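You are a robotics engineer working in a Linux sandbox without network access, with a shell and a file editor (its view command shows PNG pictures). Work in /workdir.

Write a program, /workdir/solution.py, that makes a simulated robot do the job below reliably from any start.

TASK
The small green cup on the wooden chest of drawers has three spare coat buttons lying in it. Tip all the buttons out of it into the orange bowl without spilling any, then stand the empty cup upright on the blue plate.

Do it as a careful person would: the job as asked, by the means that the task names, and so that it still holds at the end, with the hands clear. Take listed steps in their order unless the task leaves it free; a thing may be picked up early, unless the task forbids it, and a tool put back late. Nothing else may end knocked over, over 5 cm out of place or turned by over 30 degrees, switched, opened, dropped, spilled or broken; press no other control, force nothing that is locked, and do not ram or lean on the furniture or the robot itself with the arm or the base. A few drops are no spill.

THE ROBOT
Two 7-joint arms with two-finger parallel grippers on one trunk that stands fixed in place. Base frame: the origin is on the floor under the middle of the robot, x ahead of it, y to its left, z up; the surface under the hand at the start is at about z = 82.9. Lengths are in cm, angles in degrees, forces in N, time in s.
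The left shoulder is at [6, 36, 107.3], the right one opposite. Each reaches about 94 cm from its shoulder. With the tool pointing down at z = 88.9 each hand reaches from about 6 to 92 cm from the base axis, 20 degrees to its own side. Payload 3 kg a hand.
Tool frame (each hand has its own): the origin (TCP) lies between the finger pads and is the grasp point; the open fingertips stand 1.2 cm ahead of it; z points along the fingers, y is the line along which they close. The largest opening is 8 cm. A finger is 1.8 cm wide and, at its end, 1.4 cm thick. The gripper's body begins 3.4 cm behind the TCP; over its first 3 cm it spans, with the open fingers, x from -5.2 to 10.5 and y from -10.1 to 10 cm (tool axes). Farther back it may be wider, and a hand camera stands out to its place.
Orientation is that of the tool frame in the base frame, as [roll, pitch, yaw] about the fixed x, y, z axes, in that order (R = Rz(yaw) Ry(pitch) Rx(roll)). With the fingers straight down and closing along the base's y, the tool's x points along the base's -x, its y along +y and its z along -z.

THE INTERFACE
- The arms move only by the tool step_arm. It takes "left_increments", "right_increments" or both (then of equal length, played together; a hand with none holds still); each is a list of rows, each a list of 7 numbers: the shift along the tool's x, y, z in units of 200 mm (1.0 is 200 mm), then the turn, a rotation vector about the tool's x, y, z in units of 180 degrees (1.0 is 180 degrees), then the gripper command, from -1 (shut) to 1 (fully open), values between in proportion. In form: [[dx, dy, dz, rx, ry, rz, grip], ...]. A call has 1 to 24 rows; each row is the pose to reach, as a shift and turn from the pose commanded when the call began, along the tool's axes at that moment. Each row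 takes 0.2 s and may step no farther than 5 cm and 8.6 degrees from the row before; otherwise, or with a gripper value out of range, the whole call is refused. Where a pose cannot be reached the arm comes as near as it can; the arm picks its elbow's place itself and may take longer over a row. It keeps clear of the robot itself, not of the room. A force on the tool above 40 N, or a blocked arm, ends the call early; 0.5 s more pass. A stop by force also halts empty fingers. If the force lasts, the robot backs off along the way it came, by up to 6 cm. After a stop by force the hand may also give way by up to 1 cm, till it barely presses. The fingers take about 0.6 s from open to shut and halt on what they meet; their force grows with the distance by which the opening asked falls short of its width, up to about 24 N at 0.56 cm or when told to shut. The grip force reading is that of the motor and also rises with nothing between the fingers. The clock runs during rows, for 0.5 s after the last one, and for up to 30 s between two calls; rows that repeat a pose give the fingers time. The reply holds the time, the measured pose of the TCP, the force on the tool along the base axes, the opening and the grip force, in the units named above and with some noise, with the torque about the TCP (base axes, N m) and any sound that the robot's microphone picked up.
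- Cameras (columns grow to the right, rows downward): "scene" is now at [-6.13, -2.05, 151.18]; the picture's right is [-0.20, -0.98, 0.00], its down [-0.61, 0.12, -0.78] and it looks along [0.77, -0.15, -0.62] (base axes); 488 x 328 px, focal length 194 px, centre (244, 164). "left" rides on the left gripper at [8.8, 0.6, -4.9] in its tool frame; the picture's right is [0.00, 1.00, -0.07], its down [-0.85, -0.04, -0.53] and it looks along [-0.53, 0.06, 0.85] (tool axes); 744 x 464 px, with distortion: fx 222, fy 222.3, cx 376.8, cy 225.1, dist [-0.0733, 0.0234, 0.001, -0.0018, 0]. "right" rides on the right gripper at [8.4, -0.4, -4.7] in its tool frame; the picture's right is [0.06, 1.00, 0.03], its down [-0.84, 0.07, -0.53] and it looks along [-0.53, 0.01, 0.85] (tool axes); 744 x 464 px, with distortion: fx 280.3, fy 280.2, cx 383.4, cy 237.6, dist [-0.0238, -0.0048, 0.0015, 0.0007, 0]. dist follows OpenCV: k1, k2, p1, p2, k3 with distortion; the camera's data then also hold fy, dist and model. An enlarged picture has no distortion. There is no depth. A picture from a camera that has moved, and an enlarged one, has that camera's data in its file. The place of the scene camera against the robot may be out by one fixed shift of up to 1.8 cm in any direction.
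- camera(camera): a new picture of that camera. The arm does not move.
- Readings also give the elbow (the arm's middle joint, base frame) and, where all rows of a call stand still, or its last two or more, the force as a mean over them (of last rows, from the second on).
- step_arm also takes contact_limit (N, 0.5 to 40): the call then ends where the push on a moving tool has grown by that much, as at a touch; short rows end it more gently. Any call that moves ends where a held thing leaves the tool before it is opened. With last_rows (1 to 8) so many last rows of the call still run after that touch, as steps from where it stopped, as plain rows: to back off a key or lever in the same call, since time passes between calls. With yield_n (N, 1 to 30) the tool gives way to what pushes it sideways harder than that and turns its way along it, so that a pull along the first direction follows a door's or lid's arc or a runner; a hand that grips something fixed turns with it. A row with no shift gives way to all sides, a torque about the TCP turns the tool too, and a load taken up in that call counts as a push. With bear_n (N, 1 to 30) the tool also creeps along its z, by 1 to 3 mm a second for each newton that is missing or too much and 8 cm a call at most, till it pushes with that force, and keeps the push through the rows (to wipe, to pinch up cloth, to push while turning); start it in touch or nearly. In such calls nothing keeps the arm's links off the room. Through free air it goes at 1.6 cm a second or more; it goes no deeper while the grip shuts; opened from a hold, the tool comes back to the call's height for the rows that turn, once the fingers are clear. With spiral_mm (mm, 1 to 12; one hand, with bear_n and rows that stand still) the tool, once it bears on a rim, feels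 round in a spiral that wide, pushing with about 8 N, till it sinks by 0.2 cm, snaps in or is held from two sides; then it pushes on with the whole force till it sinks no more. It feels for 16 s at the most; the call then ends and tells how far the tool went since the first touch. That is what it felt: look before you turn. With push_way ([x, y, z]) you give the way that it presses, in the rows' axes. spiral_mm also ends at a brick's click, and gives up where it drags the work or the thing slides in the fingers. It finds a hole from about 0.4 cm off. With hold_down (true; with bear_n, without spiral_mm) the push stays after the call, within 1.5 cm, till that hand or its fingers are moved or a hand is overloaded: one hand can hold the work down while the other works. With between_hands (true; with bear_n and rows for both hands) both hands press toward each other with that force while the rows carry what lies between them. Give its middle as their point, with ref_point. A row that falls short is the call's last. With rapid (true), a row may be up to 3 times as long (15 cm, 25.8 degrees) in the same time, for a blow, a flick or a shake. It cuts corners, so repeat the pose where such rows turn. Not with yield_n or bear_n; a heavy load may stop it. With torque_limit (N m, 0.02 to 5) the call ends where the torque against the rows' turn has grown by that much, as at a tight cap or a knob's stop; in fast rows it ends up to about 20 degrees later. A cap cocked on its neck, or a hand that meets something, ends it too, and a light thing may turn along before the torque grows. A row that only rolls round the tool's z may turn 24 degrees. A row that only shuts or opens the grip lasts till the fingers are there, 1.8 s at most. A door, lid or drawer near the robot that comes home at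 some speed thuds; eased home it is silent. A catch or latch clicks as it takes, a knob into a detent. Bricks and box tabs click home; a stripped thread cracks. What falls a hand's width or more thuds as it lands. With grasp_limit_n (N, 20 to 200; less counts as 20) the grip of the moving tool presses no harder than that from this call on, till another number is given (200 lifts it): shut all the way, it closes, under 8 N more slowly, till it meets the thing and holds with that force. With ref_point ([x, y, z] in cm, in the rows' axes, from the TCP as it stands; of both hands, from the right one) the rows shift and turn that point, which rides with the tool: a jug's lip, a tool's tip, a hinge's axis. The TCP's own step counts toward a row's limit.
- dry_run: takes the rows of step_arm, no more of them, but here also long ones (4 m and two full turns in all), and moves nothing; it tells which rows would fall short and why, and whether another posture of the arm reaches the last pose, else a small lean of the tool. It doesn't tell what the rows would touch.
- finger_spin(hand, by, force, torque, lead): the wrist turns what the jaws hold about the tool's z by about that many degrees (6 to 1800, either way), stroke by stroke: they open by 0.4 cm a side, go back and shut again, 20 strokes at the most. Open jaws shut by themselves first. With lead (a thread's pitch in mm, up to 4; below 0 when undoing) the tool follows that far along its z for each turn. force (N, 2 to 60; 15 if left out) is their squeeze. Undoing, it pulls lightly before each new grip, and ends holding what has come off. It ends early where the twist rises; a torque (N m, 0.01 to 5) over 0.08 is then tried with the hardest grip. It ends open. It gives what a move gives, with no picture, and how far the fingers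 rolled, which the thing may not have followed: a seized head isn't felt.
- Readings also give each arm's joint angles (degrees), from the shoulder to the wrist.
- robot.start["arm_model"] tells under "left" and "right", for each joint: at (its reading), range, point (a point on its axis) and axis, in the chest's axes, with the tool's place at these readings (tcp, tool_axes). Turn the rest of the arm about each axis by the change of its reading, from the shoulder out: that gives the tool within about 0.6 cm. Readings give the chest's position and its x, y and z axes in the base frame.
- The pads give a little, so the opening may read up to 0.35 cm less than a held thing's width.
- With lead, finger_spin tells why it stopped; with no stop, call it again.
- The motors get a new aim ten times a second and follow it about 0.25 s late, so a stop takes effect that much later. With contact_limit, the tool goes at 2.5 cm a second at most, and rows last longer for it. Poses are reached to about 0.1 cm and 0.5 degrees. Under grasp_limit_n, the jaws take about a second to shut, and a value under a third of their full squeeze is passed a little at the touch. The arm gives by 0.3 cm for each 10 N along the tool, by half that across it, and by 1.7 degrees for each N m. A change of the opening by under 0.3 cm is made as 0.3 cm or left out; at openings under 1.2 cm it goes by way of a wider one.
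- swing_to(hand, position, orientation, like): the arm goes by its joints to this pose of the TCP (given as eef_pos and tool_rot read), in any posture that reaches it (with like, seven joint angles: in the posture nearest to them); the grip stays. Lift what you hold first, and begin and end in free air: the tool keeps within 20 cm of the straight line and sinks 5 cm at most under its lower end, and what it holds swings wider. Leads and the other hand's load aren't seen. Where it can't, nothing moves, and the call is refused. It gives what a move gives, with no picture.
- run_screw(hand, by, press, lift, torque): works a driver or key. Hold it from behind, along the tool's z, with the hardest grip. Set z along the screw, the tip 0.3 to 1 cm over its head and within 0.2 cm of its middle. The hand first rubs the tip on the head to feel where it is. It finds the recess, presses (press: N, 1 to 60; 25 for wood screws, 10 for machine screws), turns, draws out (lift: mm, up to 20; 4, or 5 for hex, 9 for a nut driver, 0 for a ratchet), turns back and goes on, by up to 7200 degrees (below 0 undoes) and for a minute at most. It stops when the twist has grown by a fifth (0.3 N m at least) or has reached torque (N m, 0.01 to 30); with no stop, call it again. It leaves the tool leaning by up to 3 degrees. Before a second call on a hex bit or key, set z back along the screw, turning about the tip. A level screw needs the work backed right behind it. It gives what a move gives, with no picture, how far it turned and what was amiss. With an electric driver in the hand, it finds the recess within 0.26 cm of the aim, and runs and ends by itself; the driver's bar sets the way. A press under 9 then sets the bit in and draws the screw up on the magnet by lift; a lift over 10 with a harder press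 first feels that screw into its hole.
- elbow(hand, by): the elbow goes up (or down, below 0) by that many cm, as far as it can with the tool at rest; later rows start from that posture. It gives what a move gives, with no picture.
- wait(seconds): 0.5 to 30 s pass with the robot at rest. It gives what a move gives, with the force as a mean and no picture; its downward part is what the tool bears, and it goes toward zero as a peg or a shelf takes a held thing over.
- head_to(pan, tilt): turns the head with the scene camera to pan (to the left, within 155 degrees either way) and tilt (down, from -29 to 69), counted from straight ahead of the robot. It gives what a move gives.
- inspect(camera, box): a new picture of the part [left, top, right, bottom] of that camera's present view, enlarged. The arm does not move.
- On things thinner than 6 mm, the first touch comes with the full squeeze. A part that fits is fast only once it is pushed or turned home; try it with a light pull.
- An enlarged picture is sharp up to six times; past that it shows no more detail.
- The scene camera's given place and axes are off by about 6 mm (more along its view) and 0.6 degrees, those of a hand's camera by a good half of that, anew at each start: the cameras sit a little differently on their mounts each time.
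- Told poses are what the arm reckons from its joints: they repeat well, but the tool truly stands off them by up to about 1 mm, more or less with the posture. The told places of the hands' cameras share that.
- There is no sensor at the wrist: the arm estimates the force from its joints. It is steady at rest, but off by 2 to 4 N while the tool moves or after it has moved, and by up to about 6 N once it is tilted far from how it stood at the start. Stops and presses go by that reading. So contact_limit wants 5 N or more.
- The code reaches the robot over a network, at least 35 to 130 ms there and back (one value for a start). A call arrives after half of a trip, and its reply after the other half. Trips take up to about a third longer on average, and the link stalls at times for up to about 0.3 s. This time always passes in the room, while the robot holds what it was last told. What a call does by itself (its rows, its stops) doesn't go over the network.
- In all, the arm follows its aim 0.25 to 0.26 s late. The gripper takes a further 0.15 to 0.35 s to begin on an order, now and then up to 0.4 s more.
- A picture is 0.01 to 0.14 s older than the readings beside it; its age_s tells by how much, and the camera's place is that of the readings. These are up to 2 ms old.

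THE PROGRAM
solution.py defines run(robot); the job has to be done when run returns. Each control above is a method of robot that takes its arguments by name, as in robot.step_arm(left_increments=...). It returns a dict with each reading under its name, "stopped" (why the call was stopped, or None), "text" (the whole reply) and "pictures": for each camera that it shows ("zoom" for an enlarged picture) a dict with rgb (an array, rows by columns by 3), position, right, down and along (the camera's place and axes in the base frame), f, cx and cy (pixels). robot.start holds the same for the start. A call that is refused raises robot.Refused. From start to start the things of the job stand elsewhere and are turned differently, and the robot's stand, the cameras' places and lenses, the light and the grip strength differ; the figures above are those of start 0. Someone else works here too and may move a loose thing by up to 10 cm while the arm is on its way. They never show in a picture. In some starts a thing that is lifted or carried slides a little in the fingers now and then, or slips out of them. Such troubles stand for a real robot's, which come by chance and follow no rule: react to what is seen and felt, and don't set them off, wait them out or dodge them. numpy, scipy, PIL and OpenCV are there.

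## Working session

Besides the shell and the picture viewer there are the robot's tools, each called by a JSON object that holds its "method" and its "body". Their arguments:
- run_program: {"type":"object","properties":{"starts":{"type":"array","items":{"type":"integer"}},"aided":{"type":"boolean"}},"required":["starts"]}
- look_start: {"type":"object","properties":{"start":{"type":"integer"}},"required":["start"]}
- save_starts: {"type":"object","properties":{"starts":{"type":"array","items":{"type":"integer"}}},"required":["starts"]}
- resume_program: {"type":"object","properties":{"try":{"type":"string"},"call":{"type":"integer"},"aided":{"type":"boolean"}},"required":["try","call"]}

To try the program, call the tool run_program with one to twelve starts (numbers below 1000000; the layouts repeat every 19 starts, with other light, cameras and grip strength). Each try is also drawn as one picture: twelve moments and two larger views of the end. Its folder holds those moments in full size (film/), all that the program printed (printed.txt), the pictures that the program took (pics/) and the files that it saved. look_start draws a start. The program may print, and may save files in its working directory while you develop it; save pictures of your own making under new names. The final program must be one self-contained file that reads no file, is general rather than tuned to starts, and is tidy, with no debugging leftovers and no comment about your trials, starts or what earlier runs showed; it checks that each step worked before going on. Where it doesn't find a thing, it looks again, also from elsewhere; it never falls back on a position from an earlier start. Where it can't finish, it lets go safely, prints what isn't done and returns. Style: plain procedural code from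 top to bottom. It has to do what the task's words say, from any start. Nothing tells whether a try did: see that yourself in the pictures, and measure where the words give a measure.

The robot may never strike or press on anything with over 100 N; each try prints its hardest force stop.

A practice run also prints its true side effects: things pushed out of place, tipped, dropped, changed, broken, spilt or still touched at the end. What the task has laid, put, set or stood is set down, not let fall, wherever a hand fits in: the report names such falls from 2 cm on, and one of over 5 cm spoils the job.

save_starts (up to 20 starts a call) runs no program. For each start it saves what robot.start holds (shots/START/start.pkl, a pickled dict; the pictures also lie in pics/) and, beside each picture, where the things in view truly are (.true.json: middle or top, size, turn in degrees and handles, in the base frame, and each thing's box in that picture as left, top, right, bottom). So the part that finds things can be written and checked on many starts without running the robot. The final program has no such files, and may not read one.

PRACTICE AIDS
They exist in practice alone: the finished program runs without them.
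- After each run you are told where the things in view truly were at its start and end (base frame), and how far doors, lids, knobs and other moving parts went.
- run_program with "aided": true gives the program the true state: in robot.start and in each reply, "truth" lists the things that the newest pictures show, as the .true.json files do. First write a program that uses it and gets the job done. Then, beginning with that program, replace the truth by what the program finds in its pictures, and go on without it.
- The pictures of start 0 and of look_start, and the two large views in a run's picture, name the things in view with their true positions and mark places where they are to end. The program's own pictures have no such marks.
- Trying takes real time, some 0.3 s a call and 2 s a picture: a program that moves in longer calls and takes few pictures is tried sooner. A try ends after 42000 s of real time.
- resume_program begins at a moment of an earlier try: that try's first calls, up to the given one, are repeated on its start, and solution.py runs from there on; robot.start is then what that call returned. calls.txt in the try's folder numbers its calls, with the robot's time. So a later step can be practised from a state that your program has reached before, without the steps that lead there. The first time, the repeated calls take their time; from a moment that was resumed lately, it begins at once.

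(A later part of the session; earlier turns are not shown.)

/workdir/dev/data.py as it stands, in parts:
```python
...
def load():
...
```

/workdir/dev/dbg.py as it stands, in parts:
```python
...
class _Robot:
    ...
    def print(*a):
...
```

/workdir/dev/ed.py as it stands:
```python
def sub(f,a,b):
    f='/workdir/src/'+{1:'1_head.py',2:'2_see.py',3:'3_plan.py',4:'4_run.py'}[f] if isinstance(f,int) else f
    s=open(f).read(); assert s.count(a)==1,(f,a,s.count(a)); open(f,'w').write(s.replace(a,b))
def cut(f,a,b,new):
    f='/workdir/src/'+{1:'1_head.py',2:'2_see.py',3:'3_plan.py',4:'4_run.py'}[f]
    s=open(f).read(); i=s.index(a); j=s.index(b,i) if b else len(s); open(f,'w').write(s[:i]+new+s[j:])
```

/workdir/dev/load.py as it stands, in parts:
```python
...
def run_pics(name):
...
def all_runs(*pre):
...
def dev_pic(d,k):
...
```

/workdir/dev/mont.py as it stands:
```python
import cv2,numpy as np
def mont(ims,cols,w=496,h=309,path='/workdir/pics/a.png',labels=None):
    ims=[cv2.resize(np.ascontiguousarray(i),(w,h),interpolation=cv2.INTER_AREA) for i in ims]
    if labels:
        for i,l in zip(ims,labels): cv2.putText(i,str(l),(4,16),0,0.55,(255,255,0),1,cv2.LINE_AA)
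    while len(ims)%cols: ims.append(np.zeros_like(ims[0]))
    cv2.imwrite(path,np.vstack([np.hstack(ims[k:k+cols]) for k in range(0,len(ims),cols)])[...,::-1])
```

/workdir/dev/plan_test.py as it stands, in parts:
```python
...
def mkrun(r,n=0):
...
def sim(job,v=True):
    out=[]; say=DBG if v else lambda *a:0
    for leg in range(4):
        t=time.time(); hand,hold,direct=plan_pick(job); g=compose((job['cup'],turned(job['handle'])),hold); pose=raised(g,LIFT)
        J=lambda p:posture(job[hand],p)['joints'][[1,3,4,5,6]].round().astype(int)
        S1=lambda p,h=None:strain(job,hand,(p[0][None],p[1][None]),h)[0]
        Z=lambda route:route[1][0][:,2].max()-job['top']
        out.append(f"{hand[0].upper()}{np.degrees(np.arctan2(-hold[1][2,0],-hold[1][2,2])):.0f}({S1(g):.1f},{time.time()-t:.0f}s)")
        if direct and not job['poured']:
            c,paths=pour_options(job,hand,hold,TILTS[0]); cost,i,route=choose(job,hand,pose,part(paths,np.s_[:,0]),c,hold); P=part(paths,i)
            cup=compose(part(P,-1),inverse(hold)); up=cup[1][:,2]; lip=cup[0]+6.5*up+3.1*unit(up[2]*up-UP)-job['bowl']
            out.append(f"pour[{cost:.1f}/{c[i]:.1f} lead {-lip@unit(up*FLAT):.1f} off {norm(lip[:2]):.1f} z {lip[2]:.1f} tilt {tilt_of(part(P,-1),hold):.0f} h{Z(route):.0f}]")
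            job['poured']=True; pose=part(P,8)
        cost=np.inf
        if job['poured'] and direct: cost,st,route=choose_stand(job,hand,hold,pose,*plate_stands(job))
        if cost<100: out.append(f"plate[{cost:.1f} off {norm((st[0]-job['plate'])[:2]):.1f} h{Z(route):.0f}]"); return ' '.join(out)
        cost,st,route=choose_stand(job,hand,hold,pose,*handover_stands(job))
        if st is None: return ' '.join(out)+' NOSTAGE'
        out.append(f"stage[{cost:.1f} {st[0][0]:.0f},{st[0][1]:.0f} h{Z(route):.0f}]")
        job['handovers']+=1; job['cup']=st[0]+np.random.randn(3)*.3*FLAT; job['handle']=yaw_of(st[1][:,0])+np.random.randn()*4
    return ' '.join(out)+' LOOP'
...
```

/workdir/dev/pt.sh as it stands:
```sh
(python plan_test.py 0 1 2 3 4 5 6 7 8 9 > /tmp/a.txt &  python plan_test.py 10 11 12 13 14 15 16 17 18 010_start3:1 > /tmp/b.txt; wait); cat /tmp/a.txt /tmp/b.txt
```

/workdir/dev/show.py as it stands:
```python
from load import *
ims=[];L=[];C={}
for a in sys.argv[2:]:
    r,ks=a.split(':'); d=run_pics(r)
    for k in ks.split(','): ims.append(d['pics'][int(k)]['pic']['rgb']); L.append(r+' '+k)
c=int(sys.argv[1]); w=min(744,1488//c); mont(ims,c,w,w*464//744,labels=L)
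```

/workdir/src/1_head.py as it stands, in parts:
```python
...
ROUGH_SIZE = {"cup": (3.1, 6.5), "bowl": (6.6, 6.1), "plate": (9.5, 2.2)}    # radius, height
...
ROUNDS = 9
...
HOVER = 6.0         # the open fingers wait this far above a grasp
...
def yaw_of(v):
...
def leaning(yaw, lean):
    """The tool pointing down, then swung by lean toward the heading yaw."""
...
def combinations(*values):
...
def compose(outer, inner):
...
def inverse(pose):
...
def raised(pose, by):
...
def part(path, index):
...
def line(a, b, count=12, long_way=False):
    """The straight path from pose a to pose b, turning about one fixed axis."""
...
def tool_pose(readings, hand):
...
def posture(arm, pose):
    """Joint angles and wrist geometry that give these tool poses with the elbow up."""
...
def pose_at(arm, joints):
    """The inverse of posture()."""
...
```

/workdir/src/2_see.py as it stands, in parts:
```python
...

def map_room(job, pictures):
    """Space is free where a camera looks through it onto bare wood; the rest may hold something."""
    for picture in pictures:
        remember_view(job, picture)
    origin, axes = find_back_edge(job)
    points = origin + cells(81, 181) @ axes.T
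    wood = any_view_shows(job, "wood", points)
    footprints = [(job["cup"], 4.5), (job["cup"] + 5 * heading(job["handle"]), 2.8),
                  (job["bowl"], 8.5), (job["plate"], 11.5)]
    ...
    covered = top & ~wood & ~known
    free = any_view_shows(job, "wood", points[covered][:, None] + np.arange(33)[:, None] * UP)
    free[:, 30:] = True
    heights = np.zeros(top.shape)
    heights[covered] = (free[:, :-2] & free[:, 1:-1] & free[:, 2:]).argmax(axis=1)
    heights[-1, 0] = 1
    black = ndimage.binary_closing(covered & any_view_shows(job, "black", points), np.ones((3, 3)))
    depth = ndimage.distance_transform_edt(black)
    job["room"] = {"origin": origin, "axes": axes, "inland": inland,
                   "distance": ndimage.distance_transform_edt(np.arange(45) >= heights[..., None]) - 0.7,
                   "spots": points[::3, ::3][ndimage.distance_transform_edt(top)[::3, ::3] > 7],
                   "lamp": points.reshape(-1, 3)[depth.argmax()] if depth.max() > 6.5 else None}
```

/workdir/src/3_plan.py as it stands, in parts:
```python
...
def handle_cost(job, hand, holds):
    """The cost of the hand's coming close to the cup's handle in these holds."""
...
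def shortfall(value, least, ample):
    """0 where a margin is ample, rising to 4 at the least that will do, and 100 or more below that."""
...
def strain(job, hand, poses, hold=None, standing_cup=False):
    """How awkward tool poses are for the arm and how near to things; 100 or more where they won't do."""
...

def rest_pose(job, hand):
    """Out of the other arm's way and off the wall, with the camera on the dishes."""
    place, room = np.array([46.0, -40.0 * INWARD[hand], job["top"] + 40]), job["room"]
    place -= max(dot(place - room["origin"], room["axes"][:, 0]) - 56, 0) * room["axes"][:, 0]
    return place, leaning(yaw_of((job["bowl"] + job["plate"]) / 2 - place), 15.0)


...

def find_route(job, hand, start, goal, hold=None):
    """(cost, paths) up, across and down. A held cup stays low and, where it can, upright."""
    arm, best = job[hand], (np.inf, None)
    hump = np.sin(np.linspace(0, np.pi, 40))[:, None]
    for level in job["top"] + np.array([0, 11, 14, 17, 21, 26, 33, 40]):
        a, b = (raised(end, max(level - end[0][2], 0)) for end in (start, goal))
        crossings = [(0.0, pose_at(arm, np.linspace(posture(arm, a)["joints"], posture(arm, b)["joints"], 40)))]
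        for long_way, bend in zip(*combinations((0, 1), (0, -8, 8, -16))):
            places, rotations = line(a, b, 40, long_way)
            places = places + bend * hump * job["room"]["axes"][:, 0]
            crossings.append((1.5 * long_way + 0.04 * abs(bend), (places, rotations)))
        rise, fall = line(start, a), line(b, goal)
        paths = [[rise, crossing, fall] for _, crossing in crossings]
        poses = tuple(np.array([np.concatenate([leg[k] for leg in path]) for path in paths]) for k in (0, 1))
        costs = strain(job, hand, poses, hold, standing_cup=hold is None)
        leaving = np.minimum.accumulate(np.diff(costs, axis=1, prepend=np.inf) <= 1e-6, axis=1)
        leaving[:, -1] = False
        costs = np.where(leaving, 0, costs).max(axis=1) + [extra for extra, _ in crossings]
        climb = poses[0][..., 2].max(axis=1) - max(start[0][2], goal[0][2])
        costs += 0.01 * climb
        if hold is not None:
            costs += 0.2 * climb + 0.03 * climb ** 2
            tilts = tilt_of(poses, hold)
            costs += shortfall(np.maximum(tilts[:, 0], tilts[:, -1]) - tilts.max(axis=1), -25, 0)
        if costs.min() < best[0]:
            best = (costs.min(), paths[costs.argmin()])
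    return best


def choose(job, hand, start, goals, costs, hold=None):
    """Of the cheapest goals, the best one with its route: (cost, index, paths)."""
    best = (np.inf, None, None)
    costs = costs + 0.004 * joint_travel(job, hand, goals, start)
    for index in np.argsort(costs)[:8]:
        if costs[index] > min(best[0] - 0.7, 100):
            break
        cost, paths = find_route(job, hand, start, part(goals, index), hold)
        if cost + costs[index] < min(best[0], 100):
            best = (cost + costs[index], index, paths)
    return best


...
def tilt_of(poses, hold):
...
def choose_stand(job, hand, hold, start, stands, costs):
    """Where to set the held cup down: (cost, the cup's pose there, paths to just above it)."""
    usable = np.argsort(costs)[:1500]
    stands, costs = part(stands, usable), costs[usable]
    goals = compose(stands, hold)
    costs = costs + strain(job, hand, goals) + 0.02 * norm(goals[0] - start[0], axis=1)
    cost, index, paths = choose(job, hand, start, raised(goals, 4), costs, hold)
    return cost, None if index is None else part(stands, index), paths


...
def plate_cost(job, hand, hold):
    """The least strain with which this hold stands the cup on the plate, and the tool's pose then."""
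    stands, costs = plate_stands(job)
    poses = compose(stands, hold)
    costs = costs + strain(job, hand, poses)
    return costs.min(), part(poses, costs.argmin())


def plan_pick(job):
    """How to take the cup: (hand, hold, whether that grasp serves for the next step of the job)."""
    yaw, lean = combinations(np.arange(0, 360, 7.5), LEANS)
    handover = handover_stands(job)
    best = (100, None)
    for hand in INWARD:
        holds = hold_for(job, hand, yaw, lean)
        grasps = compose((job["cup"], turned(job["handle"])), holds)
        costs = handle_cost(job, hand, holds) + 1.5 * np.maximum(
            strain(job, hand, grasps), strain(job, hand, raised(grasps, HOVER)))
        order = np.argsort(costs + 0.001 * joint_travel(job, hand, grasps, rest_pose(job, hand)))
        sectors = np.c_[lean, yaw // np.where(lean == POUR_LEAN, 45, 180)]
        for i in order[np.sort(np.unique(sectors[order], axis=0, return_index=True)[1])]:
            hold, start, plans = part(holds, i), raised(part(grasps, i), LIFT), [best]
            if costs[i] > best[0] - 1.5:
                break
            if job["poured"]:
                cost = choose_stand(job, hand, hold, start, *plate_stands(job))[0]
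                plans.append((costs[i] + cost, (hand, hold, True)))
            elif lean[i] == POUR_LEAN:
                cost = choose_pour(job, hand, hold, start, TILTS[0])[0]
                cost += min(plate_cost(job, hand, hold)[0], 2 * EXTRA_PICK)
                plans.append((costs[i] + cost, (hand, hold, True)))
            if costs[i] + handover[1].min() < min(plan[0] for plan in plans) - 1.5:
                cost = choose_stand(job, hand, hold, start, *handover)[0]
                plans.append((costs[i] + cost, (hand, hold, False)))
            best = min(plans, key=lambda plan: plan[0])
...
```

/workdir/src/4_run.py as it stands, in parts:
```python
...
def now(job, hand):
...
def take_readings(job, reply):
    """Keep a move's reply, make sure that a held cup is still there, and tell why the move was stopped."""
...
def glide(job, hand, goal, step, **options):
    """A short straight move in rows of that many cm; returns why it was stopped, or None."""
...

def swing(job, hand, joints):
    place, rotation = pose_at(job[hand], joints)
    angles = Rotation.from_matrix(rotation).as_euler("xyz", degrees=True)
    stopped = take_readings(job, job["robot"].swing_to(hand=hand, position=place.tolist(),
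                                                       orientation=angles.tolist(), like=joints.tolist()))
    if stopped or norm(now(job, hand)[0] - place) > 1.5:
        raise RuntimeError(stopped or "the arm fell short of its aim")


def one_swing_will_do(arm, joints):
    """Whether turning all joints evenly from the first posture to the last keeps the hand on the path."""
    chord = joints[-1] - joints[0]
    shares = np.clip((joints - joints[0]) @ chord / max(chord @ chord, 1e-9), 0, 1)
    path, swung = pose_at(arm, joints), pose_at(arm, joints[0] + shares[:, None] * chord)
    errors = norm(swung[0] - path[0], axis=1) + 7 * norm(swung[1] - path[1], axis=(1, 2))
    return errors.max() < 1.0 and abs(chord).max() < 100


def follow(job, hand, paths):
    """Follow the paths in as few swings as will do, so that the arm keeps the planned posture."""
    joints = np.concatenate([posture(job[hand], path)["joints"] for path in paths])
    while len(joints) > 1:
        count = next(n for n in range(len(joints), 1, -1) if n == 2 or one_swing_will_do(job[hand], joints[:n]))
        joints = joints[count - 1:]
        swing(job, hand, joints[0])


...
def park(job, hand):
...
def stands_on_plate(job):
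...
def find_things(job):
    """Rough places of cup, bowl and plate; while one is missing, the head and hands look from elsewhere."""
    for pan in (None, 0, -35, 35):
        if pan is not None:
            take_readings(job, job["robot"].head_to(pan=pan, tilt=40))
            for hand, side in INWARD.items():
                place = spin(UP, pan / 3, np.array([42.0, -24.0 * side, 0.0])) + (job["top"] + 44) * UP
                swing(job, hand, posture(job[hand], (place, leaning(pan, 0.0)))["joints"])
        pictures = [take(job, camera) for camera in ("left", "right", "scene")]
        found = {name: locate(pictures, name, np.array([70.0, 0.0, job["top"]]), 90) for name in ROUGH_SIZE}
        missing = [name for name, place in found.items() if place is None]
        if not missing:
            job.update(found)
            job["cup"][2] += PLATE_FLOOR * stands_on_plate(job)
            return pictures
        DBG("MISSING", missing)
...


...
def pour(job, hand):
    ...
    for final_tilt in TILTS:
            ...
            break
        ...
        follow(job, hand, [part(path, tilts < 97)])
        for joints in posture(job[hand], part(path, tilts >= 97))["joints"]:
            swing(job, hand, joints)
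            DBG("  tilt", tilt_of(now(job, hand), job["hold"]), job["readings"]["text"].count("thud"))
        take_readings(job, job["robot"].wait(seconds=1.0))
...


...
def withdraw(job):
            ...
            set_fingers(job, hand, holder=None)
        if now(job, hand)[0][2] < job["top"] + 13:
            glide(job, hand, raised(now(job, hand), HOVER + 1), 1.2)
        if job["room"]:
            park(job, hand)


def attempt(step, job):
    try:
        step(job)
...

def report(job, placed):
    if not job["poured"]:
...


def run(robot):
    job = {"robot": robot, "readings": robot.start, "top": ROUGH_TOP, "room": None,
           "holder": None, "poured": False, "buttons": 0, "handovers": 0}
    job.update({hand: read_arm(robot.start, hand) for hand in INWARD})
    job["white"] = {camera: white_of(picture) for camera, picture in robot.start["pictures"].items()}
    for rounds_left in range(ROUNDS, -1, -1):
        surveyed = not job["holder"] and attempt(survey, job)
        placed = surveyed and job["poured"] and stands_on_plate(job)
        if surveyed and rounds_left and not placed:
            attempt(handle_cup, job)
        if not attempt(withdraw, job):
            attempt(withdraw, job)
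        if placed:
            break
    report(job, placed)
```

View /workdir/runs/016_start303/film.png

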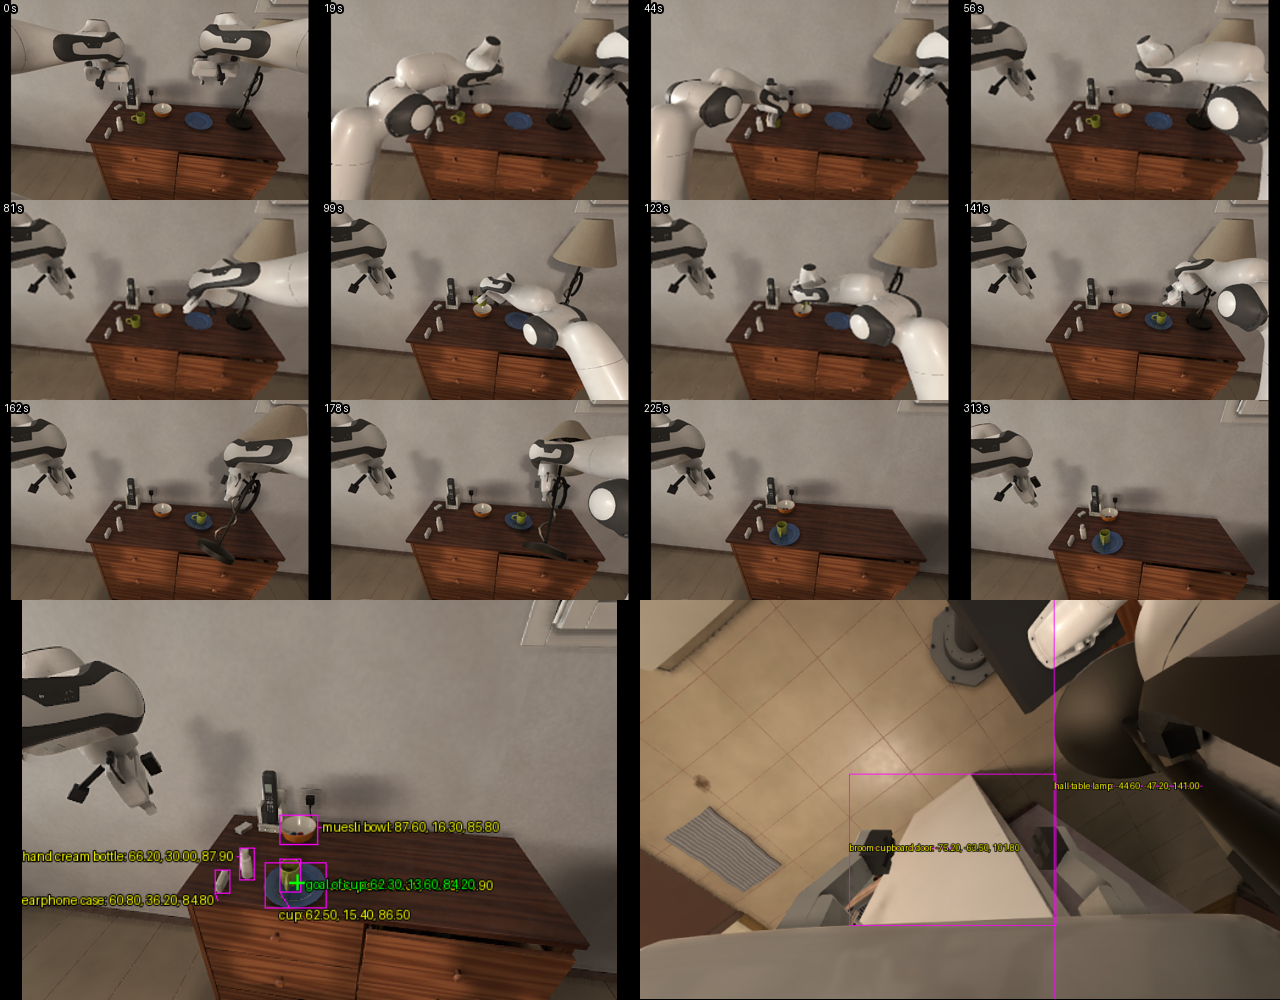

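```bash
cd /workdir/dev && cat > t18.py <<'E'
from plan_test import *
r='016_start303'
job=mkrun(r,1); d=run_pics(r); P=d['pics']
print('lamp',job['room']['lamp'], [t for t in P[30]['truth']+P[31]['truth'] if 'lamp' in t['name']][:1])
job['cup']=np.array([77.2,-24.3,83.3])
e=P[28]; T=tool_pose(e['readings'],'right'); job['handle']=yaw_of(compose(T,inverse(e['job']['hold']))[1][:,0])
for z in (88.5,92.8,95.5,102.5,110,114):
    p=(np.r_[T[0][:2],z],T[1]); s=posture(job['right'],p)
    print(z,strain(job,'right',(p[0][None],p[1][None])),s['wrist'],s['bulge'],find_route(job,'right',p,rest_pose(job,'right'))[0])
p=rest_pose(job,'right'); print('rest',p[0],strain(job,'right',(p[0][None],p[1][None])),posture(job['right'],p)['wrist'])
job['views']=[]; map_room(job,[dev_pic(d,k) for k in (29,30)]); print('lamp later',job['room']['lamp'])
E
python t18.py; ls ../runs/016_start303/film; python show.py 2 016_start303:29,31,1,34
```

```text
lamp [ 78.89 -51.89  82.92] [{'name': 'hall table lamp', 'centre': [79.0, -51.7, 115.3], 'size': [30.0, 28.5, 65.1], 'yaw': -158.0, 'tilt': 0, 'foot_top_z': [82.8, 147.9]}]
88.5 [2.28] [ 66.33 -33.6  106.05] [0.56 0.55 0.62] 3.216335550946798
92.8 [2.28] [ 66.03 -33.91 110.  ] [0.51 0.58 0.64] 1.2367841562620399
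95.5 [2.28] [ 65.86 -34.12 112.48] [0.47 0.6  0.65] 150.03288420031836
102.5 [351.78] [ 65.46 -34.7  118.86] [0.38 0.64 0.67] 428.35723202495245
110 [575.45] [ 65.13 -35.37 125.68] [0.27 0.68 0.68] 0.0
114 [575.45] [ 65.   -35.74 129.32] [0.22 0.7  0.68] 0.0
rest [ 46.   -40.   122.92] [0.] [ 33.51 -41.33 141.56]
lamp later [ 82.07 -56.96  82.92]
00_0s.png
01_19s.png
02_44s.png
03_56s.png
04_81s.png
05_99s.png
06_123s.png
07_141s.png
08_162s.png
09_178s.png
10_225s.png
11_313s.png
```

View /workdir/pics/a.png

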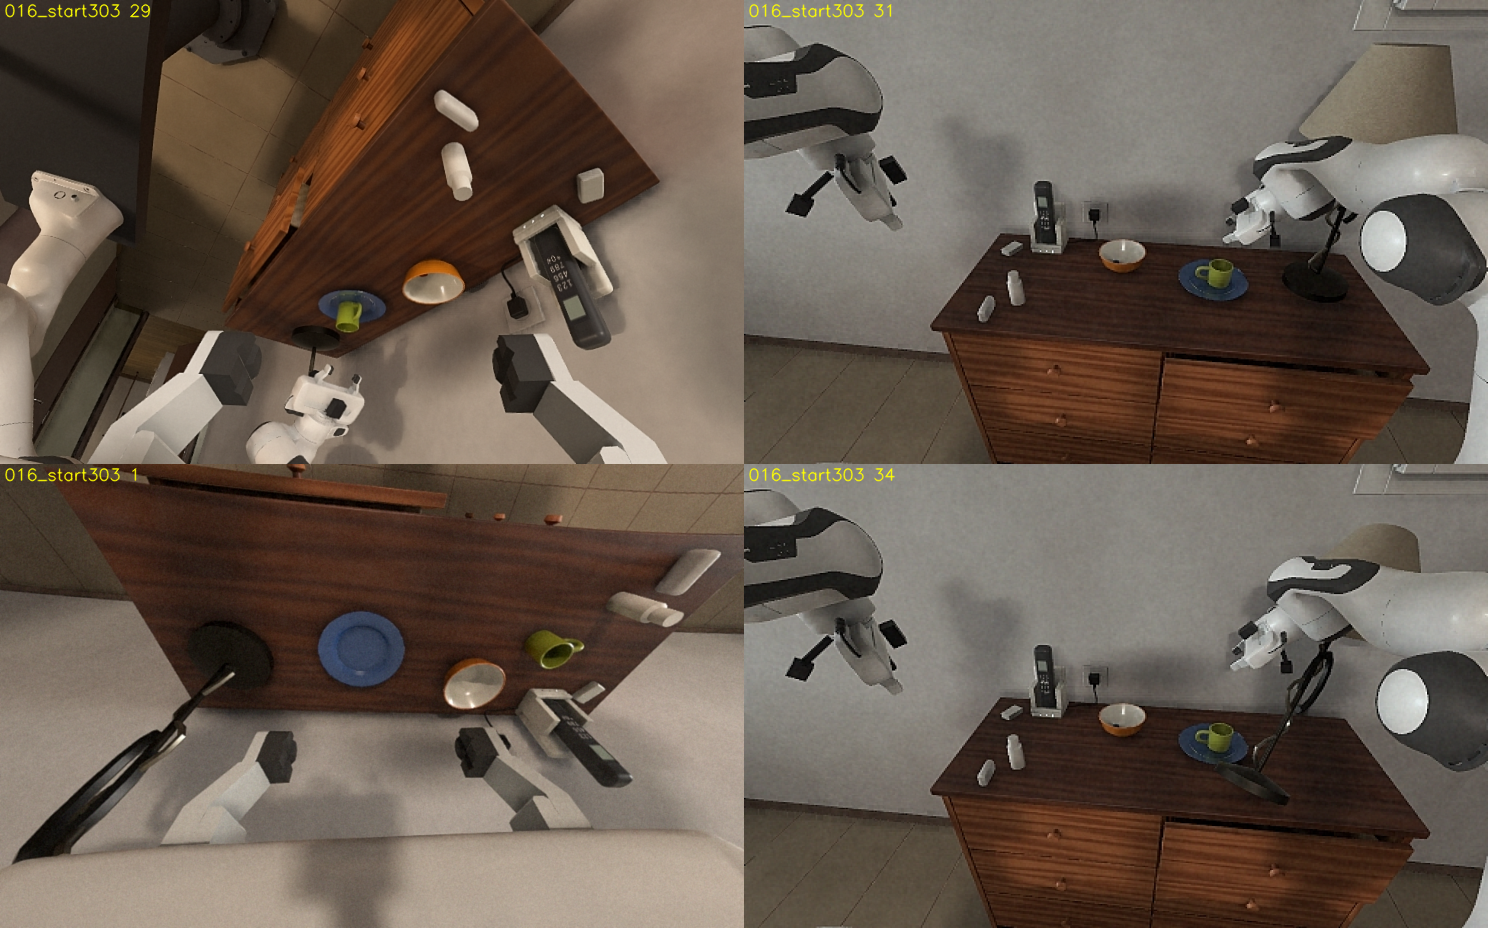

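```bash
cd /workdir/dev && cat > e3.py <<'E'
from ed import *
cut(3,'def find_route(','def choose(','''def ways_across(job, hand, a, b):
    """(cost, path) for a swing by the joints, and for straight and bent lines that turn either way."""
    arm, hump = job[hand], np.sin(np.linspace(0, np.pi, 40))[:, None] * job["room"]["axes"][:, 0]
    yield 0.0, pose_at(arm, np.linspace(posture(arm, a)["joints"], posture(arm, b)["joints"], 40))
    for long_way, bend in zip(*combinations((0, 1), (0, -8, 8, -16))):
        places, rotations = line(a, b, 40, long_way)
        yield 1.5 * long_way + 0.04 * abs(bend), (places + bend * hump, rotations)


def find_route(job, hand, start, goal, hold=None):
    """(cost, paths) to a level, across and on to the goal. A held cup stays low and, where it can, upright."""
    best, (low, high) = (np.inf, None), sorted([start[0][2], goal[0][2]])
    levels = np.unique(np.maximum(job["top"] + np.array([0, 11, 14, 17, 21, 26, 33, 40]), low))
    for floor, ceiling in [(z, max(z, high)) for z in levels] + [(z, z) for z in levels[levels < high - 5]]:
        detour = 1.0 * (ceiling < high) + 0.01 * max(ceiling - high, 0)
        if hold is not None:
            detour += np.polyval([0.03, 0.2, 0], max(ceiling - high, 0))
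        if detour >= best[0]:
            continue
        a, b = (raised(end, np.clip(end[0][2], floor, ceiling) - end[0][2]) for end in (start, goal))
        extras, crossings = zip(*ways_across(job, hand, a, b))
        routes = [[line(start, a), crossing, line(b, goal)] for crossing in crossings]
        poses = tuple(np.array([np.concatenate([leg[k] for leg in route]) for route in routes]) for k in (0, 1))
        costs = strain(job, hand, poses, hold, standing_cup=hold is None)
        easing = (np.diff(costs, prepend=np.inf) <= 1e-6) & ((costs < 100) | (norm(poses[0] - start[0], axis=-1) < 5))
        costs[:, :-1][np.minimum.accumulate(easing[:, :-1], axis=1)] = 0    # a tight place may be left
        costs = costs.max(axis=1) + extras + detour
        if hold is not None:
            tilts = tilt_of(poses, hold)
            costs += shortfall(np.maximum(tilts[:, 0], tilts[:, -1]) - tilts.max(axis=1), -25, 0)
        if costs.min() < best[0]:
            best = (costs.min(), routes[costs.argmin()])
    return best


''')
sub(3,'''    costs = costs + strain(job, hand, goals) + 0.02 * norm(goals[0] - start[0], axis=1)
''','''    costs = costs + access_cost(job, hand, goals) + 0.02 * norm(goals[0] - start[0], axis=1)
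''')
sub(3,'''def rest_pose(''','''def access_cost(job, hand, grasps):
    """The strain at and just above a standing cup, and a little more if something hangs over the arm."""
    low, hover, high = (strain(job, hand, raised(grasps, by)) for by in (0, HOVER + 1, 18))
    return np.maximum(low, hover) + 1.5 * ((high > 100) & (high < 1000))


def rest_pose(''')
sub(3,'''    costs = costs + strain(job, hand, poses)
    return costs.min()''','''    costs = costs + access_cost(job, hand, poses)
    return costs.min()''')
sub(3,'''        costs = handle_cost(job, hand, holds) + 1.5 * np.maximum(
            strain(job, hand, grasps), strain(job, hand, raised(grasps, HOVER)))
''','''        costs = handle_cost(job, hand, holds) + 1.5 * access_cost(job, hand, grasps)
''')
sub(3,'''                break
            if job["poured"]:
''','''                break
            if find_route(job, hand, rest_pose(job, hand), raised(part(grasps, i), HOVER))[0] >= 100:
                continue
            if job["poured"]:
''')
cut(4,'def swing(','def one_swing','''def swing(job, hand, joints):
    """Go to a posture by the joints; returns what kept the arm from it, or None."""
    place, rotation = pose_at(job[hand], joints)
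    angles = Rotation.from_matrix(rotation).as_euler("xyz", degrees=True)
    stopped = take_readings(job, job["robot"].swing_to(hand=hand, position=place.tolist(),
                                                       orientation=angles.tolist(), like=joints.tolist()))
    return stopped or ("the arm fell short of its aim" if norm(now(job, hand)[0] - place) > 1.5 else None)


''')
sub(4,'''        joints = joints[count - 1:]
        swing(job, hand, joints[0])
''','''        hindrance = swing(job, hand, joints[count - 1])
        if hindrance:
            job["knocks"] += 1
            swing(job, hand, joints[0])
            raise RuntimeError(hindrance)
        joints = joints[count - 1:]
''')
sub(4,'''    """Follow the paths in as few swings as will do, so that the arm keeps the planned posture."""''','''    """Follow the paths in as few swings as will do; if the arm is stopped, it goes back the way it came."""''')
sub(4,'''                swing(job, hand, posture(job[hand], (place, leaning(pan, 0.0)))["joints"])
''','''                follow(job, hand, [line(now(job, hand), (place, leaning(pan, 0.0)), 2)])
''')
sub(4,'''        for joints in posture(job[hand], part(path, tilts >= 97))["joints"]:
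            swing(job, hand, joints)
''','''        for step in np.flatnonzero(tilts >= 97):
            follow(job, hand, [part(path, [step - 1, step])])
''')
sub(4,'''        if now(job, hand)[0][2] < job["top"] + 13:
            glide(job, hand, raised(now(job, hand), HOVER + 1), 1.2)
        if job["room"]:
            park(job, hand)
''','''        if job["room"]:
            depth = job["cup"][2] + ROUGH_SIZE["cup"][1] + 5 - now(job, hand)[0][2]
            if depth > 1:
                glide(job, hand, raised(now(job, hand), depth), 1.2)
            park(job, hand)
''')
sub(4,'''"buttons": 0, "handovers": 0}''','''"buttons": 0, "handovers": 0, "knocks": 0}''')
cut(4,'    for rounds_left in','    report(job, placed)','''    for rounds_left in range(ROUNDS, -1, -1):
        surveyed = attempt(survey, job)
        placed = surveyed and job["poured"] and stands_on_plate(job)
        if surveyed and rounds_left and not placed:
            attempt(handle_cup, job)
        withdrawn = attempt(withdraw, job) or (job["knocks"] < 2 and attempt(withdraw, job))
        if placed or not withdrawn or job["knocks"] >= 2:
            break
''')
E
python e3.py
python - <<'E'
s=open('plan_test.py').read()
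s=s.replace('''        if cost<100: out.append(f"plate[''','''        def EXIT(st):
            j=dict(job,cup=st[0],handle=yaw_of(st[1][:,0])); g=compose(st,hold); g=raised(g,st[0][2]+11.5-g[0][2])
            out.append(f"exit{find_route(j,hand,g,rest_pose(j,hand))[0]:.1f}")
        if cost<100: EXIT(st); out.append(f"plate[''').replace('''        job['handovers']+=1;''','''        EXIT(st); job['handovers']+=1;''')
open('plan_test.py','w').write(s)
E
python t18.py; bash pt.sh; python plan_test.py 016_start303:1
```

```text
lamp [ 78.89 -51.89  82.92] [{'name': 'hall table lamp', 'centre': [79.0, -51.7, 115.3], 'size': [30.0, 28.5, 65.1], 'yaw': -158.0, 'tilt': 0, 'foot_top_z': [82.8, 147.9]}]
88.5 [2.28] [ 66.33 -33.6  106.05] [0.56 0.55 0.62] 2.108772770728806
92.8 [2.28] [ 66.03 -33.91 110.  ] [0.51 0.58 0.64] 1.2367841562620399
95.5 [2.28] [ 65.86 -34.12 112.48] [0.47 0.6  0.65] 2.2870651803658326
102.5 [351.78] [ 65.46 -34.7  118.86] [0.38 0.64 0.67] 374.2519110203219
110 [575.45] [ 65.13 -35.37 125.68] [0.27 0.68 0.68] 368.08625600682694
114 [575.45] [ 65.   -35.74 129.32] [0.22 0.7  0.68] 368.08625600682694
rest [ 46.   -40.   122.92] [0.] [ 33.51 -41.33 141.56]
lamp later [ 82.07 -56.96  82.92]
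0 R43(1.7,4s) pour[4.9/4.7 lead 2.0 off 2.0 z 11.1 tilt 142 h14] exit0.0 plate[6.0 off 1.0 h15]
1 R43(0.0,7s) pour[6.7/5.3 lead 2.0 off 2.0 z 11.6 tilt 142 h14] exit0.0 plate[2.4 off 0.0 h14]
2 R43(0.0,1s) pour[4.5/4.3 lead 2.0 off 2.0 z 11.4 tilt 142 h14] exit0.0 plate[2.9 off 1.0 h14]
3 L20(0.0,1s) stage[9.9 75,13 h8] exit0.0 R43(0.0,4s) pour[4.1/3.9 lead 2.0 off 2.0 z 11.6 tilt 142 h14] exit0.0 plate[3.8 off 1.0 h14]
4 L-20(0.2,4s) stage[14.1 69,-13 h14] exit0.0 R43(0.0,4s) pour[6.2/4.9 lead 2.0 off 2.0 z 11.4 tilt 142 h14] exit0.0 plate[3.9 off 1.0 h14]
5 L-20(0.0,4s) stage[11.6 70,7 h8] exit0.0 R43(0.0,5s) pour[6.5/5.7 lead 2.0 off 2.0 z 11.3 tilt 142 h16] exit0.0 plate[4.1 off 1.0 h16]
6 R43(0.0,7s) pour[6.9/5.0 lead 2.0 off 2.0 z 11.4 tilt 142 h14] exit0.0 plate[3.4 off 1.0 h14]
7 L-20(0.0,3s) stage[12.8 68,26 h11] exit0.0 R43(0.3,2s) pour[5.7/4.5 lead 2.0 off 2.0 z 11.2 tilt 142 h14] exit0.0 plate[3.4 off 1.0 h14]
8 L20(0.0,2s) stage[11.4 78,-3 h11] exit0.0 R43(0.3,2s) pour[5.2/4.5 lead 2.0 off 2.0 z 11.6 tilt 142 h14] exit0.0 plate[3.1 off 1.0 h14]
9 L20(0.2,2s) stage[12.7 86,11 h8] exit0.0 L43(0.0,4s) pour[8.3/5.9 lead 2.0 off 2.0 z 11.9 tilt 142 h14] exit0.0 plate[4.9 off 1.0 h14]
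10 L-20(0.0,2s) stage[13.0 80,1 h8] exit0.0 R43(1.6,4s) pour[6.8/5.1 lead 2.0 off 2.0 z 11.2 tilt 142 h14] exit0.0 plate[3.6 off 1.0 h14]
11 R43(0.0,2s) pour[12.5/11.6 lead 0.1 off 0.7 z 11.3 tilt 142 h14] exit0.0 plate[5.7 off 1.0 h14]
12 R43(0.0,4s) pour[6.6/5.0 lead 1.2 off 1.3 z 10.8 tilt 142 h14] exit0.0 plate[5.2 off 1.0 h14]
13 L43(0.1,2s) pour[4.1/3.9 lead 2.0 off 2.0 z 11.4 tilt 142 h14] stage[6.1 65,23 h14] exit0.0 R20(0.0,2s) exit0.0 plate[5.7 off 0.0 h14]
14 R43(0.0,3s) pour[4.4/4.1 lead 2.0 off 2.0 z 11.2 tilt 142 h14] exit0.0 plate[3.9 off 1.0 h14]
15 L0(0.1,2s) stage[12.4 71,19 h8] exit0.0 R43(0.0,3s) pour[4.1/4.0 lead 2.0 off 2.0 z 11.3 tilt 142 h14] exit0.0 plate[4.0 off 1.0 h14]
16 L-20(0.1,2s) stage[13.5 78,-8 h14] exit0.0 R43(0.0,3s) pour[4.4/4.0 lead 2.0 off 2.0 z 11.6 tilt 142 h14] exit0.0 plate[3.2 off 1.0 h14]
17 L-35(0.0,1s) stage[10.3 69,25 h9] exit0.0 L43(1.0,3s) pour[5.5/3.9 lead 2.0 off 2.0 z 11.6 tilt 142 h14] exit0.0 plate[3.4 off 0.0 h14]
18 L0(0.0,2s) stage[11.2 74,15 h8] exit0.0 R43(0.0,4s) pour[4.5/4.1 lead 2.0 off 2.0 z 11.1 tilt 142 h14] exit0.0 plate[5.5 off 1.0 h15]
010_start3:1 R43(0.0,4s) pour[4.1/3.9 lead 2.0 off 2.0 z 11.6 tilt 142 h14] exit0.0 plate[3.7 off 1.0 h14]
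016_start303:1 R43(0.0,2s) pour[4.3/4.1 lead 2.0 off 2.0 z 11.4 tilt 142 h14] exit0.0 plate[6.1 off 1.0 h14]
```

```bash
cd /workdir/dev && cat > t19.py <<'E'
from load import *
import load; load.DBG=lambda *a:0
LAMP={}
R=list(all_runs(*sys.argv[1:]))
for r,d in R:
    for e in d['pics']:
        for t in e['truth'] or []:
            if 'lamp' in t['name']: LAMP.setdefault(int(r.split('start')[1])%19,np.array(t['centre'][:2]))
for r,d in R:
    P=d['pics']; out=[]; lay=int(r.split('start')[1])%19
    for k in [k for k,e in enumerate(P) if e['kind']=='inspect' and e['stack'][1]=='survey']:
        a=max(i for i in range(k) if 'find_things' in P[i]['stack'])-2
        job=dict(P[k]['job'],views=[]); ids=[i for i in range(a,k) if P[i]['camera']!='scene' and P[i]['kind']=='camera']
        o=[]
        for group in (ids[:2],ids[2:]):
            map_room(job,[dev_pic(d,i) for i in group]); l=job['room']['lamp']
            o.append('none' if l is None else f"{norm(l[:2]-LAMP[lay]):.1f}" if lay in LAMP else str(l))
        out.append('/'.join(o))
    print(r,LAMP.get(lay),*out)
E
python t19.py 014 015 016; python summ.py 016 | cut -c1-330
```

```text
014_start0 [ 85.2 -55. ] 2.2/1.6 1.6/1.0
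014_start1 [ 89.1 -55.7] 3.2/0.8 1.0/0.2
014_start11 [ 90. -58.] 1.9/0.2 1.6/0.2
014_start2 [ 36.7 -98.6] none/none 3.2/2.0
014_start3 [ 91.7 -50.2] 2.0/0.5 1.3/1.1 1.8/0.1 1.2/1.1 1.1/0.2
014_start5 [114.  -40.3] 2.5/0.9 1.5/0.2
015_start10 [ 84.7 -59.6] 1.7/0.4 0.3/0.5
015_start12 [ 74.4 -64.4] 2.7/1.8 2.0/1.3
015_start13 [ 89.6 -55.9] 2.7/2.9 1.0/0.8 0.9/0.9
015_start14 [ 86.4 -63.7] 2.2/2.5 0.9/0.3
015_start15 [ 92.8 -50.7] 1.1/1.4 0.9/0.4 0.7/0.2
015_start16 [ 89.4 -55. ] 0.4/0.4 1.7/0.3 0.2/0.1
015_start17 [ 91.9 -48. ] 3.0/1.7 1.8/0.2 1.5/0.9
015_start4 [ 82.8 -65.5] 3.2/1.2 none/none none/0.8
015_start6 [ 83.5 -64.5] 2.1/1.0 2.8/0.8
015_start7 [ 91.9 -42.3] 1.1/2.0 1.9/1.2 2.0/2.6 2.7/1.2
015_start8 [ 88.7 -56.9] 2.5/1.8 3.1/2.0 2.5/1.4
015_start9 [ 93.9 -43.3] 1.8/0.1 0.8/0.2 1.2/0.6
016_start101 [ 83.5 -64.5] 2.8/0.6 4.1/1.3
016_start1010 [ 91.7 -50.2] 2.2/1.9 1.6/1.0 1.9/1.0
016_start1111 [ 93.9 -43.3] 1.9/1.7 1.8/1.6 1.4/1.5
016_start18 [ 79.  -51.7] 2.6/2.2 1.3/1.0 1.1/1.1
016_start202 [ 74.4 -64.4] 3.3/0.6 2.5/0.4
016_start303 [ 79.  -51.7] 1.2/1.4 1.7/1.4
016_start404 [114.  -40.3] 3.3/1.8 2.0/2.0 2.1/2.0 3.7/3.3
016_start505 [ 90. -58.] 2.2/1.3 3.5/1.6
016_start606 [ 91.9 -48. ] 1.3/1.1 0.9/1.3 1.4/1.6
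016_start707 [ 82.8 -65.5] 2.8/2.8 0.5/0.6 1.1/1.5
016_start808 [ 84.7 -59.6] 3.0/2.5 1.2/1.6 1.0/0.9 2.4/1.8 1.4/1.5
016_start909 [ 89.4 -55. ] 1.3/1.3 3.1/3.2 2.0/1.9
016_start101 dq 8.0 
    R y45.0 l43.0 c9.11 hov[0.09 0.1 0.42] s0.01 s-0. <buttons 3> s0.03 touch0.52 <MISSING ['plate']> <buttons 3>
016_start1010 dq 9.0 
    L y-150.0 l20.0 c10.48 hov[-0.1 0.14 0.06] s-0.02 s0.03 touch-0.08 
    R y-45.0 l43.0 c7.04 hov[-0.12 0.14 0.22] s0.02 s-0.01 recheck bowl scene 0.0 0.44 4.12 thud109 <buttons 3> s-0.06 touch0.41 <buttons 3>
016_start1111 dq 8.0 
    L y45.0 l20.0 c11.41 hov[ 0.84 0.29 -1.49] <<stopped in row 14 (left hand): the force on the tool changed by as much as was a>> s0.06 s0.05 touch0.58 
    L y-30.0 l43.0 c7.84 hov[ 0.38 -0.03 -0.45] s0.07 s0.13 <buttons 3> s0.1 touch0.47 <buttons 3>
016_start18 dq 7.0 
    L y-180.0 l0.0 c10.73 hov[-0.13 0.08 -0.15] s-0.06 s0.06 touch0.03 
    R y0.0 l43.0 c7.25 hov[-0.02 0.16 -0.08] s0.09 s-0.04 <buttons 3> s0.18 touch0.54 <buttons 3>
016_start202 dq 5.0 
    R y-15.0 l43.0 c8.82 hov[0.06 0.17 0.07] s0.03 s-0.02 thud108 <buttons 3> s-0.08 touch0.45 <buttons 3>
016_start303 dq 184.0 
    L y-187.5 l0.0 c10.34 hov[ 0.17 0.19 -0.52] s0.16 s-0.29 touch-0.25 
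    R y-15.0 l43.0 c6.91 hov[-0.04 0.24 -0.04] s0.02 s-0.01 <buttons 3> s0.04 touch0.5 <Trouble: there is no clear way for the arm> <Trouble: there is no clear way for the arm> <<stopped (right hand): the arm was blocked (hand on something outside); the comma>> <Trouble: stopped (right hand): the arm was blocked (hand on somethi
016_start404 dq 6.0 
    L y-142.5 l-20.0 c11.53 hov[0.15 0.04 0.19] s-0.06 <<stopped (left hand): the held thing left the tool; the commanded pose is now the>> <Trouble: the cup is not between the fingers> 
    L y-52.5 l0.0 c10.4 hov[ 0.06 -0.07 0.18] s0. s-0.07 touch-0.06 
    R y45.0 l43.0 c7.8 hov[0.25 0.16 0.15] s0.07 s0.1 thud112 <buttons 3> s0.1 touch0.39 <MISSING ['plate']> <buttons 3>
016_start505 dq 6.0 
    R y30.0 l43.0 c17.74 hov[ 0.2 0.1 -0.19] s0.06 s0.04 thud108 <buttons 3> s0.04 touch0.52 <buttons 3>
016_start606 dq 8.0 
    L y45.0 l-20.0 c10.69 hov[ 0.03 0.27 -0.5 ] s0.17 s0.19 touch0.03 
    R y-180.0 l43.0 c8.36 hov[-0.14 0.03 -0.16] s-0.01 s0.04 recheck bowl scene 0.0 0.42 5.69 <buttons 3> recheck plate left 0.07 0.81 3.28 <FOUND AGAIN plate [-0.42  0.18 -0.  ]> s0.15 touch0.61 <buttons 3>
016_start707 dq 8.0 
    L y-157.5 l20.0 c13.8 hov[ 0.1 -0.03 -0.04] s0.02 s0.02 touch0.03 
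    R y-15.0 l43.0 c7.92 hov[0.01 0.23 0.26] s0.01 s0.02 thud115 <buttons 3> s0.11 touch0.43 <buttons 3>
016_start808 dq 6.0 
    R y-157.5 l43.0 c12.67 hov[-0.1 -0.18 -0.02] s-2.04 <Trouble: the cup has slid in the fingers> s-2.05 touch0.0 
    L y30.0 l-20.0 c12.78 hov[ 0.05 0.1 -0.23] s-1.53 <Trouble: the cup has slid in the fingers> s-1.53 touch0.25 
    L y30.0 l-20.0 c12.8 hov[ 0.07 0.04 -0.28] s-0.02 s0.05 touch0.04 
    R y-45.0 l43.0 c9.8 hov[-0.04 0.07 -0.36] s0.05 s0.05 <buttons 3> s0.15 touch0.52 <buttons 3>
016_start909 dq 7.0 
    L y-232.5 l-20.0 c17.38 hov[ 0.05 0.12 -0.09] s-0.02 s-0.19 touch-0.13 
    R y45.0 l43.0 c6.79 hov[ 0.23 0.15 -0.24] s0.03 s0.13 <buttons 3> s0.09 touch0.52 <buttons 3>
```

```bash
cd /workdir/dev && grep -v '^      t' ../runs/016_start1111/log.txt | head -22 | cut -c1-160; grep -A6 'err hover' ../runs/016_start1111/log.txt | head -5 | cut -c1-170; python t16.py 016_start1111 0,1,6,7; cat > t20.py <<'E'
from load import *
import load; load.DBG=lambda *a:0
src=open('/workdir/src/2_see.py').read()
exec(src[src.index('def map_room'):].replace('    job["room"] = {','    job["black"]=black; job["covered"]=covered; job["topm"]=top\n    job["room"] = {'))
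ims=[];L=[]
for r,d in all_runs(*sys.argv[1:]):
    P=d['pics']; out=[]
    for k in [k for k,e in enumerate(P) if e['kind']=='inspect' and e['stack'][1]=='survey']:
        a=max(i for i in range(k) if 'find_things' in P[i]['stack'])-2
        job=dict(P[k]['job'],views=[],room=None); ids=[i for i in range(a,k) if P[i]['camera']!='scene' and P[i]['kind']=='camera']
        for group in (ids[:2],ids[2:]):
            map_room(job,[dev_pic(d,i) for i in group])
            D=ndimage.distance_transform_edt(job['black']); i,j=np.unravel_index(D.argmax(),D.shape); m=D.max(); D[:,max(j-25,0):j+25]=0
            out.append(f'{m:.1f}/{D.max():.0f}')
            if m<7.3 or D.max()>4.6: ims.append(np.dstack([job['black'],job['covered'],job['topm']]).astype(np.uint8)*200); L.append(r+' '+out[-1])
    print(r,*out)
import shutil; shutil.copy('/workdir/pics/a.png','/workdir/pics/b.png')
mont(ims[:24],4,362,162,labels=L)
E
python t20.py 014 015 016
```

```text
      pic 0 camera left ['find_things', 'survey']
      pic 1 camera right ['find_things', 'survey']
      pic 2 camera scene ['find_things', 'survey']
  cup sightings [(0.99, 0.35), (0.87, 0.91)]
      pic 3 camera right ['look_from_above', 'survey']
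      pic 4 camera left ['look_from_above', 'survey']
      pic 5 camera left ['look_from_above', 'survey']
      pic 6 inspect left ['survey', 'attempt']
  cup sightings [(0.97, 1.39)]
  err survey cup [ 0.56  0.27 -0.87] 2.0 1.04 bowl [0.68 0.61] plate [-0.01  0.05]
plan left yaw 45.0 lean 20.0 direct False cost 11.41
      pic 7 camera left ['pick_up', 'handle_cup']
  cup sightings [(1.0, 0.28)]
  err hover cup [ 0.84  0.29 -1.49] 2.0 1.05 bowl [0.68 0.61] plate [-0.01  0.05]
      pic 8 camera left ['pick_up', 'handle_cup']
held fit [(0.89, array([-0.32, -0.04, -0.08])), (0.9, array([-0.22,  0.03, -0.12])), (0.8, array([-0.07,  0.1 , -0.18])), (0.63, array([ 0.17,  0.35, -0.56]))]
      pic 9 camera left ['update_hold', 'check_hold']
held fit [(0.91, array([-0.09, -0.05,  0.06])), (0.89, array([0.01, 0.01, 0.03])), (0.68, array([ 0.06,  0.06, -0.04])), (0.53, array([ 0.3 ,  0.24, -0.31]))]
  slide [-0.09 -0.05  0.06]
  err held [ 0.78  0.19 -0.9 ] hold [-0.12 -0.12  4.62] lean 20.0
  stand cost 11.46 [84.93  8.17 81.71]
      pic 10 camera left ['update_hold', 'set_down']
  err hover cup [ 0.84  0.29 -1.49] 2.0 1.05 bowl [0.68 0.61] plate [-0.01  0.05]
      t 29.5 l [89.63 23.62 91.11] w 8.0 0.2 F [0.3 0.4 0.5] q [10 59  0 57 -8 46 23] dq 0.0 
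      t 33.2 l [89.66 23.58 86.9 ] w 8.0 0.0 F [ 0.3 -0.4  1. ] q [10 63 -1 56 -8 43 23] dq 1.0 stopped in row 14 (left hand): the force on the tool changed by as much as
      t 35.1 l [89.65 23.59 86.92] w 6.13 28.9 F [ 0.5 -0.7  0.7] q [10 62 -1 56 -8 42 24] dq 1.0 
      pic 8 camera left ['pick_up', 'handle_cup']
014_start0 8.1/2 7.6/4 7.8/1 7.8/3
014_start1 8.0/3 8.1/3 8.0/2 8.5/3
014_start11 7.8/2 8.1/4 7.6/2 7.8/3
014_start2 6.0/2 6.0/4 8.5/2 8.1/3
014_start3 8.5/2 8.5/4 8.2/2 8.2/4 8.2/2 8.2/3 8.0/3 8.1/3 8.2/2 8.2/4
014_start5 8.5/4 7.6/4 8.1/3 8.1/4
015_start10 8.1/2 8.5/4 8.2/2 8.1/3
015_start12 8.1/3 7.6/4 7.8/2 7.2/3
015_start13 7.6/3 8.1/4 7.8/2 8.1/4 8.1/2 8.1/3
015_start14 8.0/2 7.8/4 8.2/2 8.1/3
015_start15 8.5/2 8.0/4 8.1/3 8.1/4 8.2/3 8.1/4
015_start16 7.8/2 7.8/4 7.2/2 7.8/5 7.8/2 7.8/3
015_start17 8.5/2 8.1/4 7.6/2 7.8/4 7.6/2 7.8/4
015_start4 8.5/3 8.5/4 6.0/3 6.0/5 6.3/2 7.0/3
015_start6 8.5/2 8.2/5 8.2/1 8.1/2
015_start7 8.5/3 8.5/4 7.6/3 8.1/4 7.6/2 8.0/5 8.0/3 8.1/4
015_start8 8.0/2 8.5/4 8.2/2 8.1/4 8.6/2 7.6/3
015_start9 8.5/4 7.8/4 8.0/3 8.1/4 8.0/3 8.1/4
016_start101 8.2/3 7.8/4 7.8/3 8.0/3
016_start1010 8.5/2 8.1/4 8.1/2 8.1/3 8.1/3 8.1/4
016_start1111 8.5/3 8.5/4 8.0/3 8.0/4 8.0/3 8.1/4
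016_start18 8.0/3 7.6/4 8.1/2 8.0/4 8.0/3 7.6/3
016_start202 8.1/3 7.6/4 8.5/2 8.0/2
016_start303 8.1/3 8.1/4 8.0/2 8.0/4
016_start404 8.6/4 8.2/4 8.1/2 8.1/4 8.1/2 8.1/4 8.5/3 8.1/5
016_start505 8.1/2 8.2/3 8.5/2 8.1/4
016_start606 8.5/4 8.1/4 8.0/2 8.2/4 8.1/3 8.1/3
016_start707 8.2/2 8.5/4 7.0/3 8.2/3 7.0/2 8.5/3
016_start808 8.5/2 8.2/3 7.0/2 8.5/4 8.0/2 8.1/4 8.9/2 8.5/4 7.0/2 8.2/3
016_start909 8.1/2 8.1/4 7.0/2 6.7/3 7.6/2 7.6/4
```

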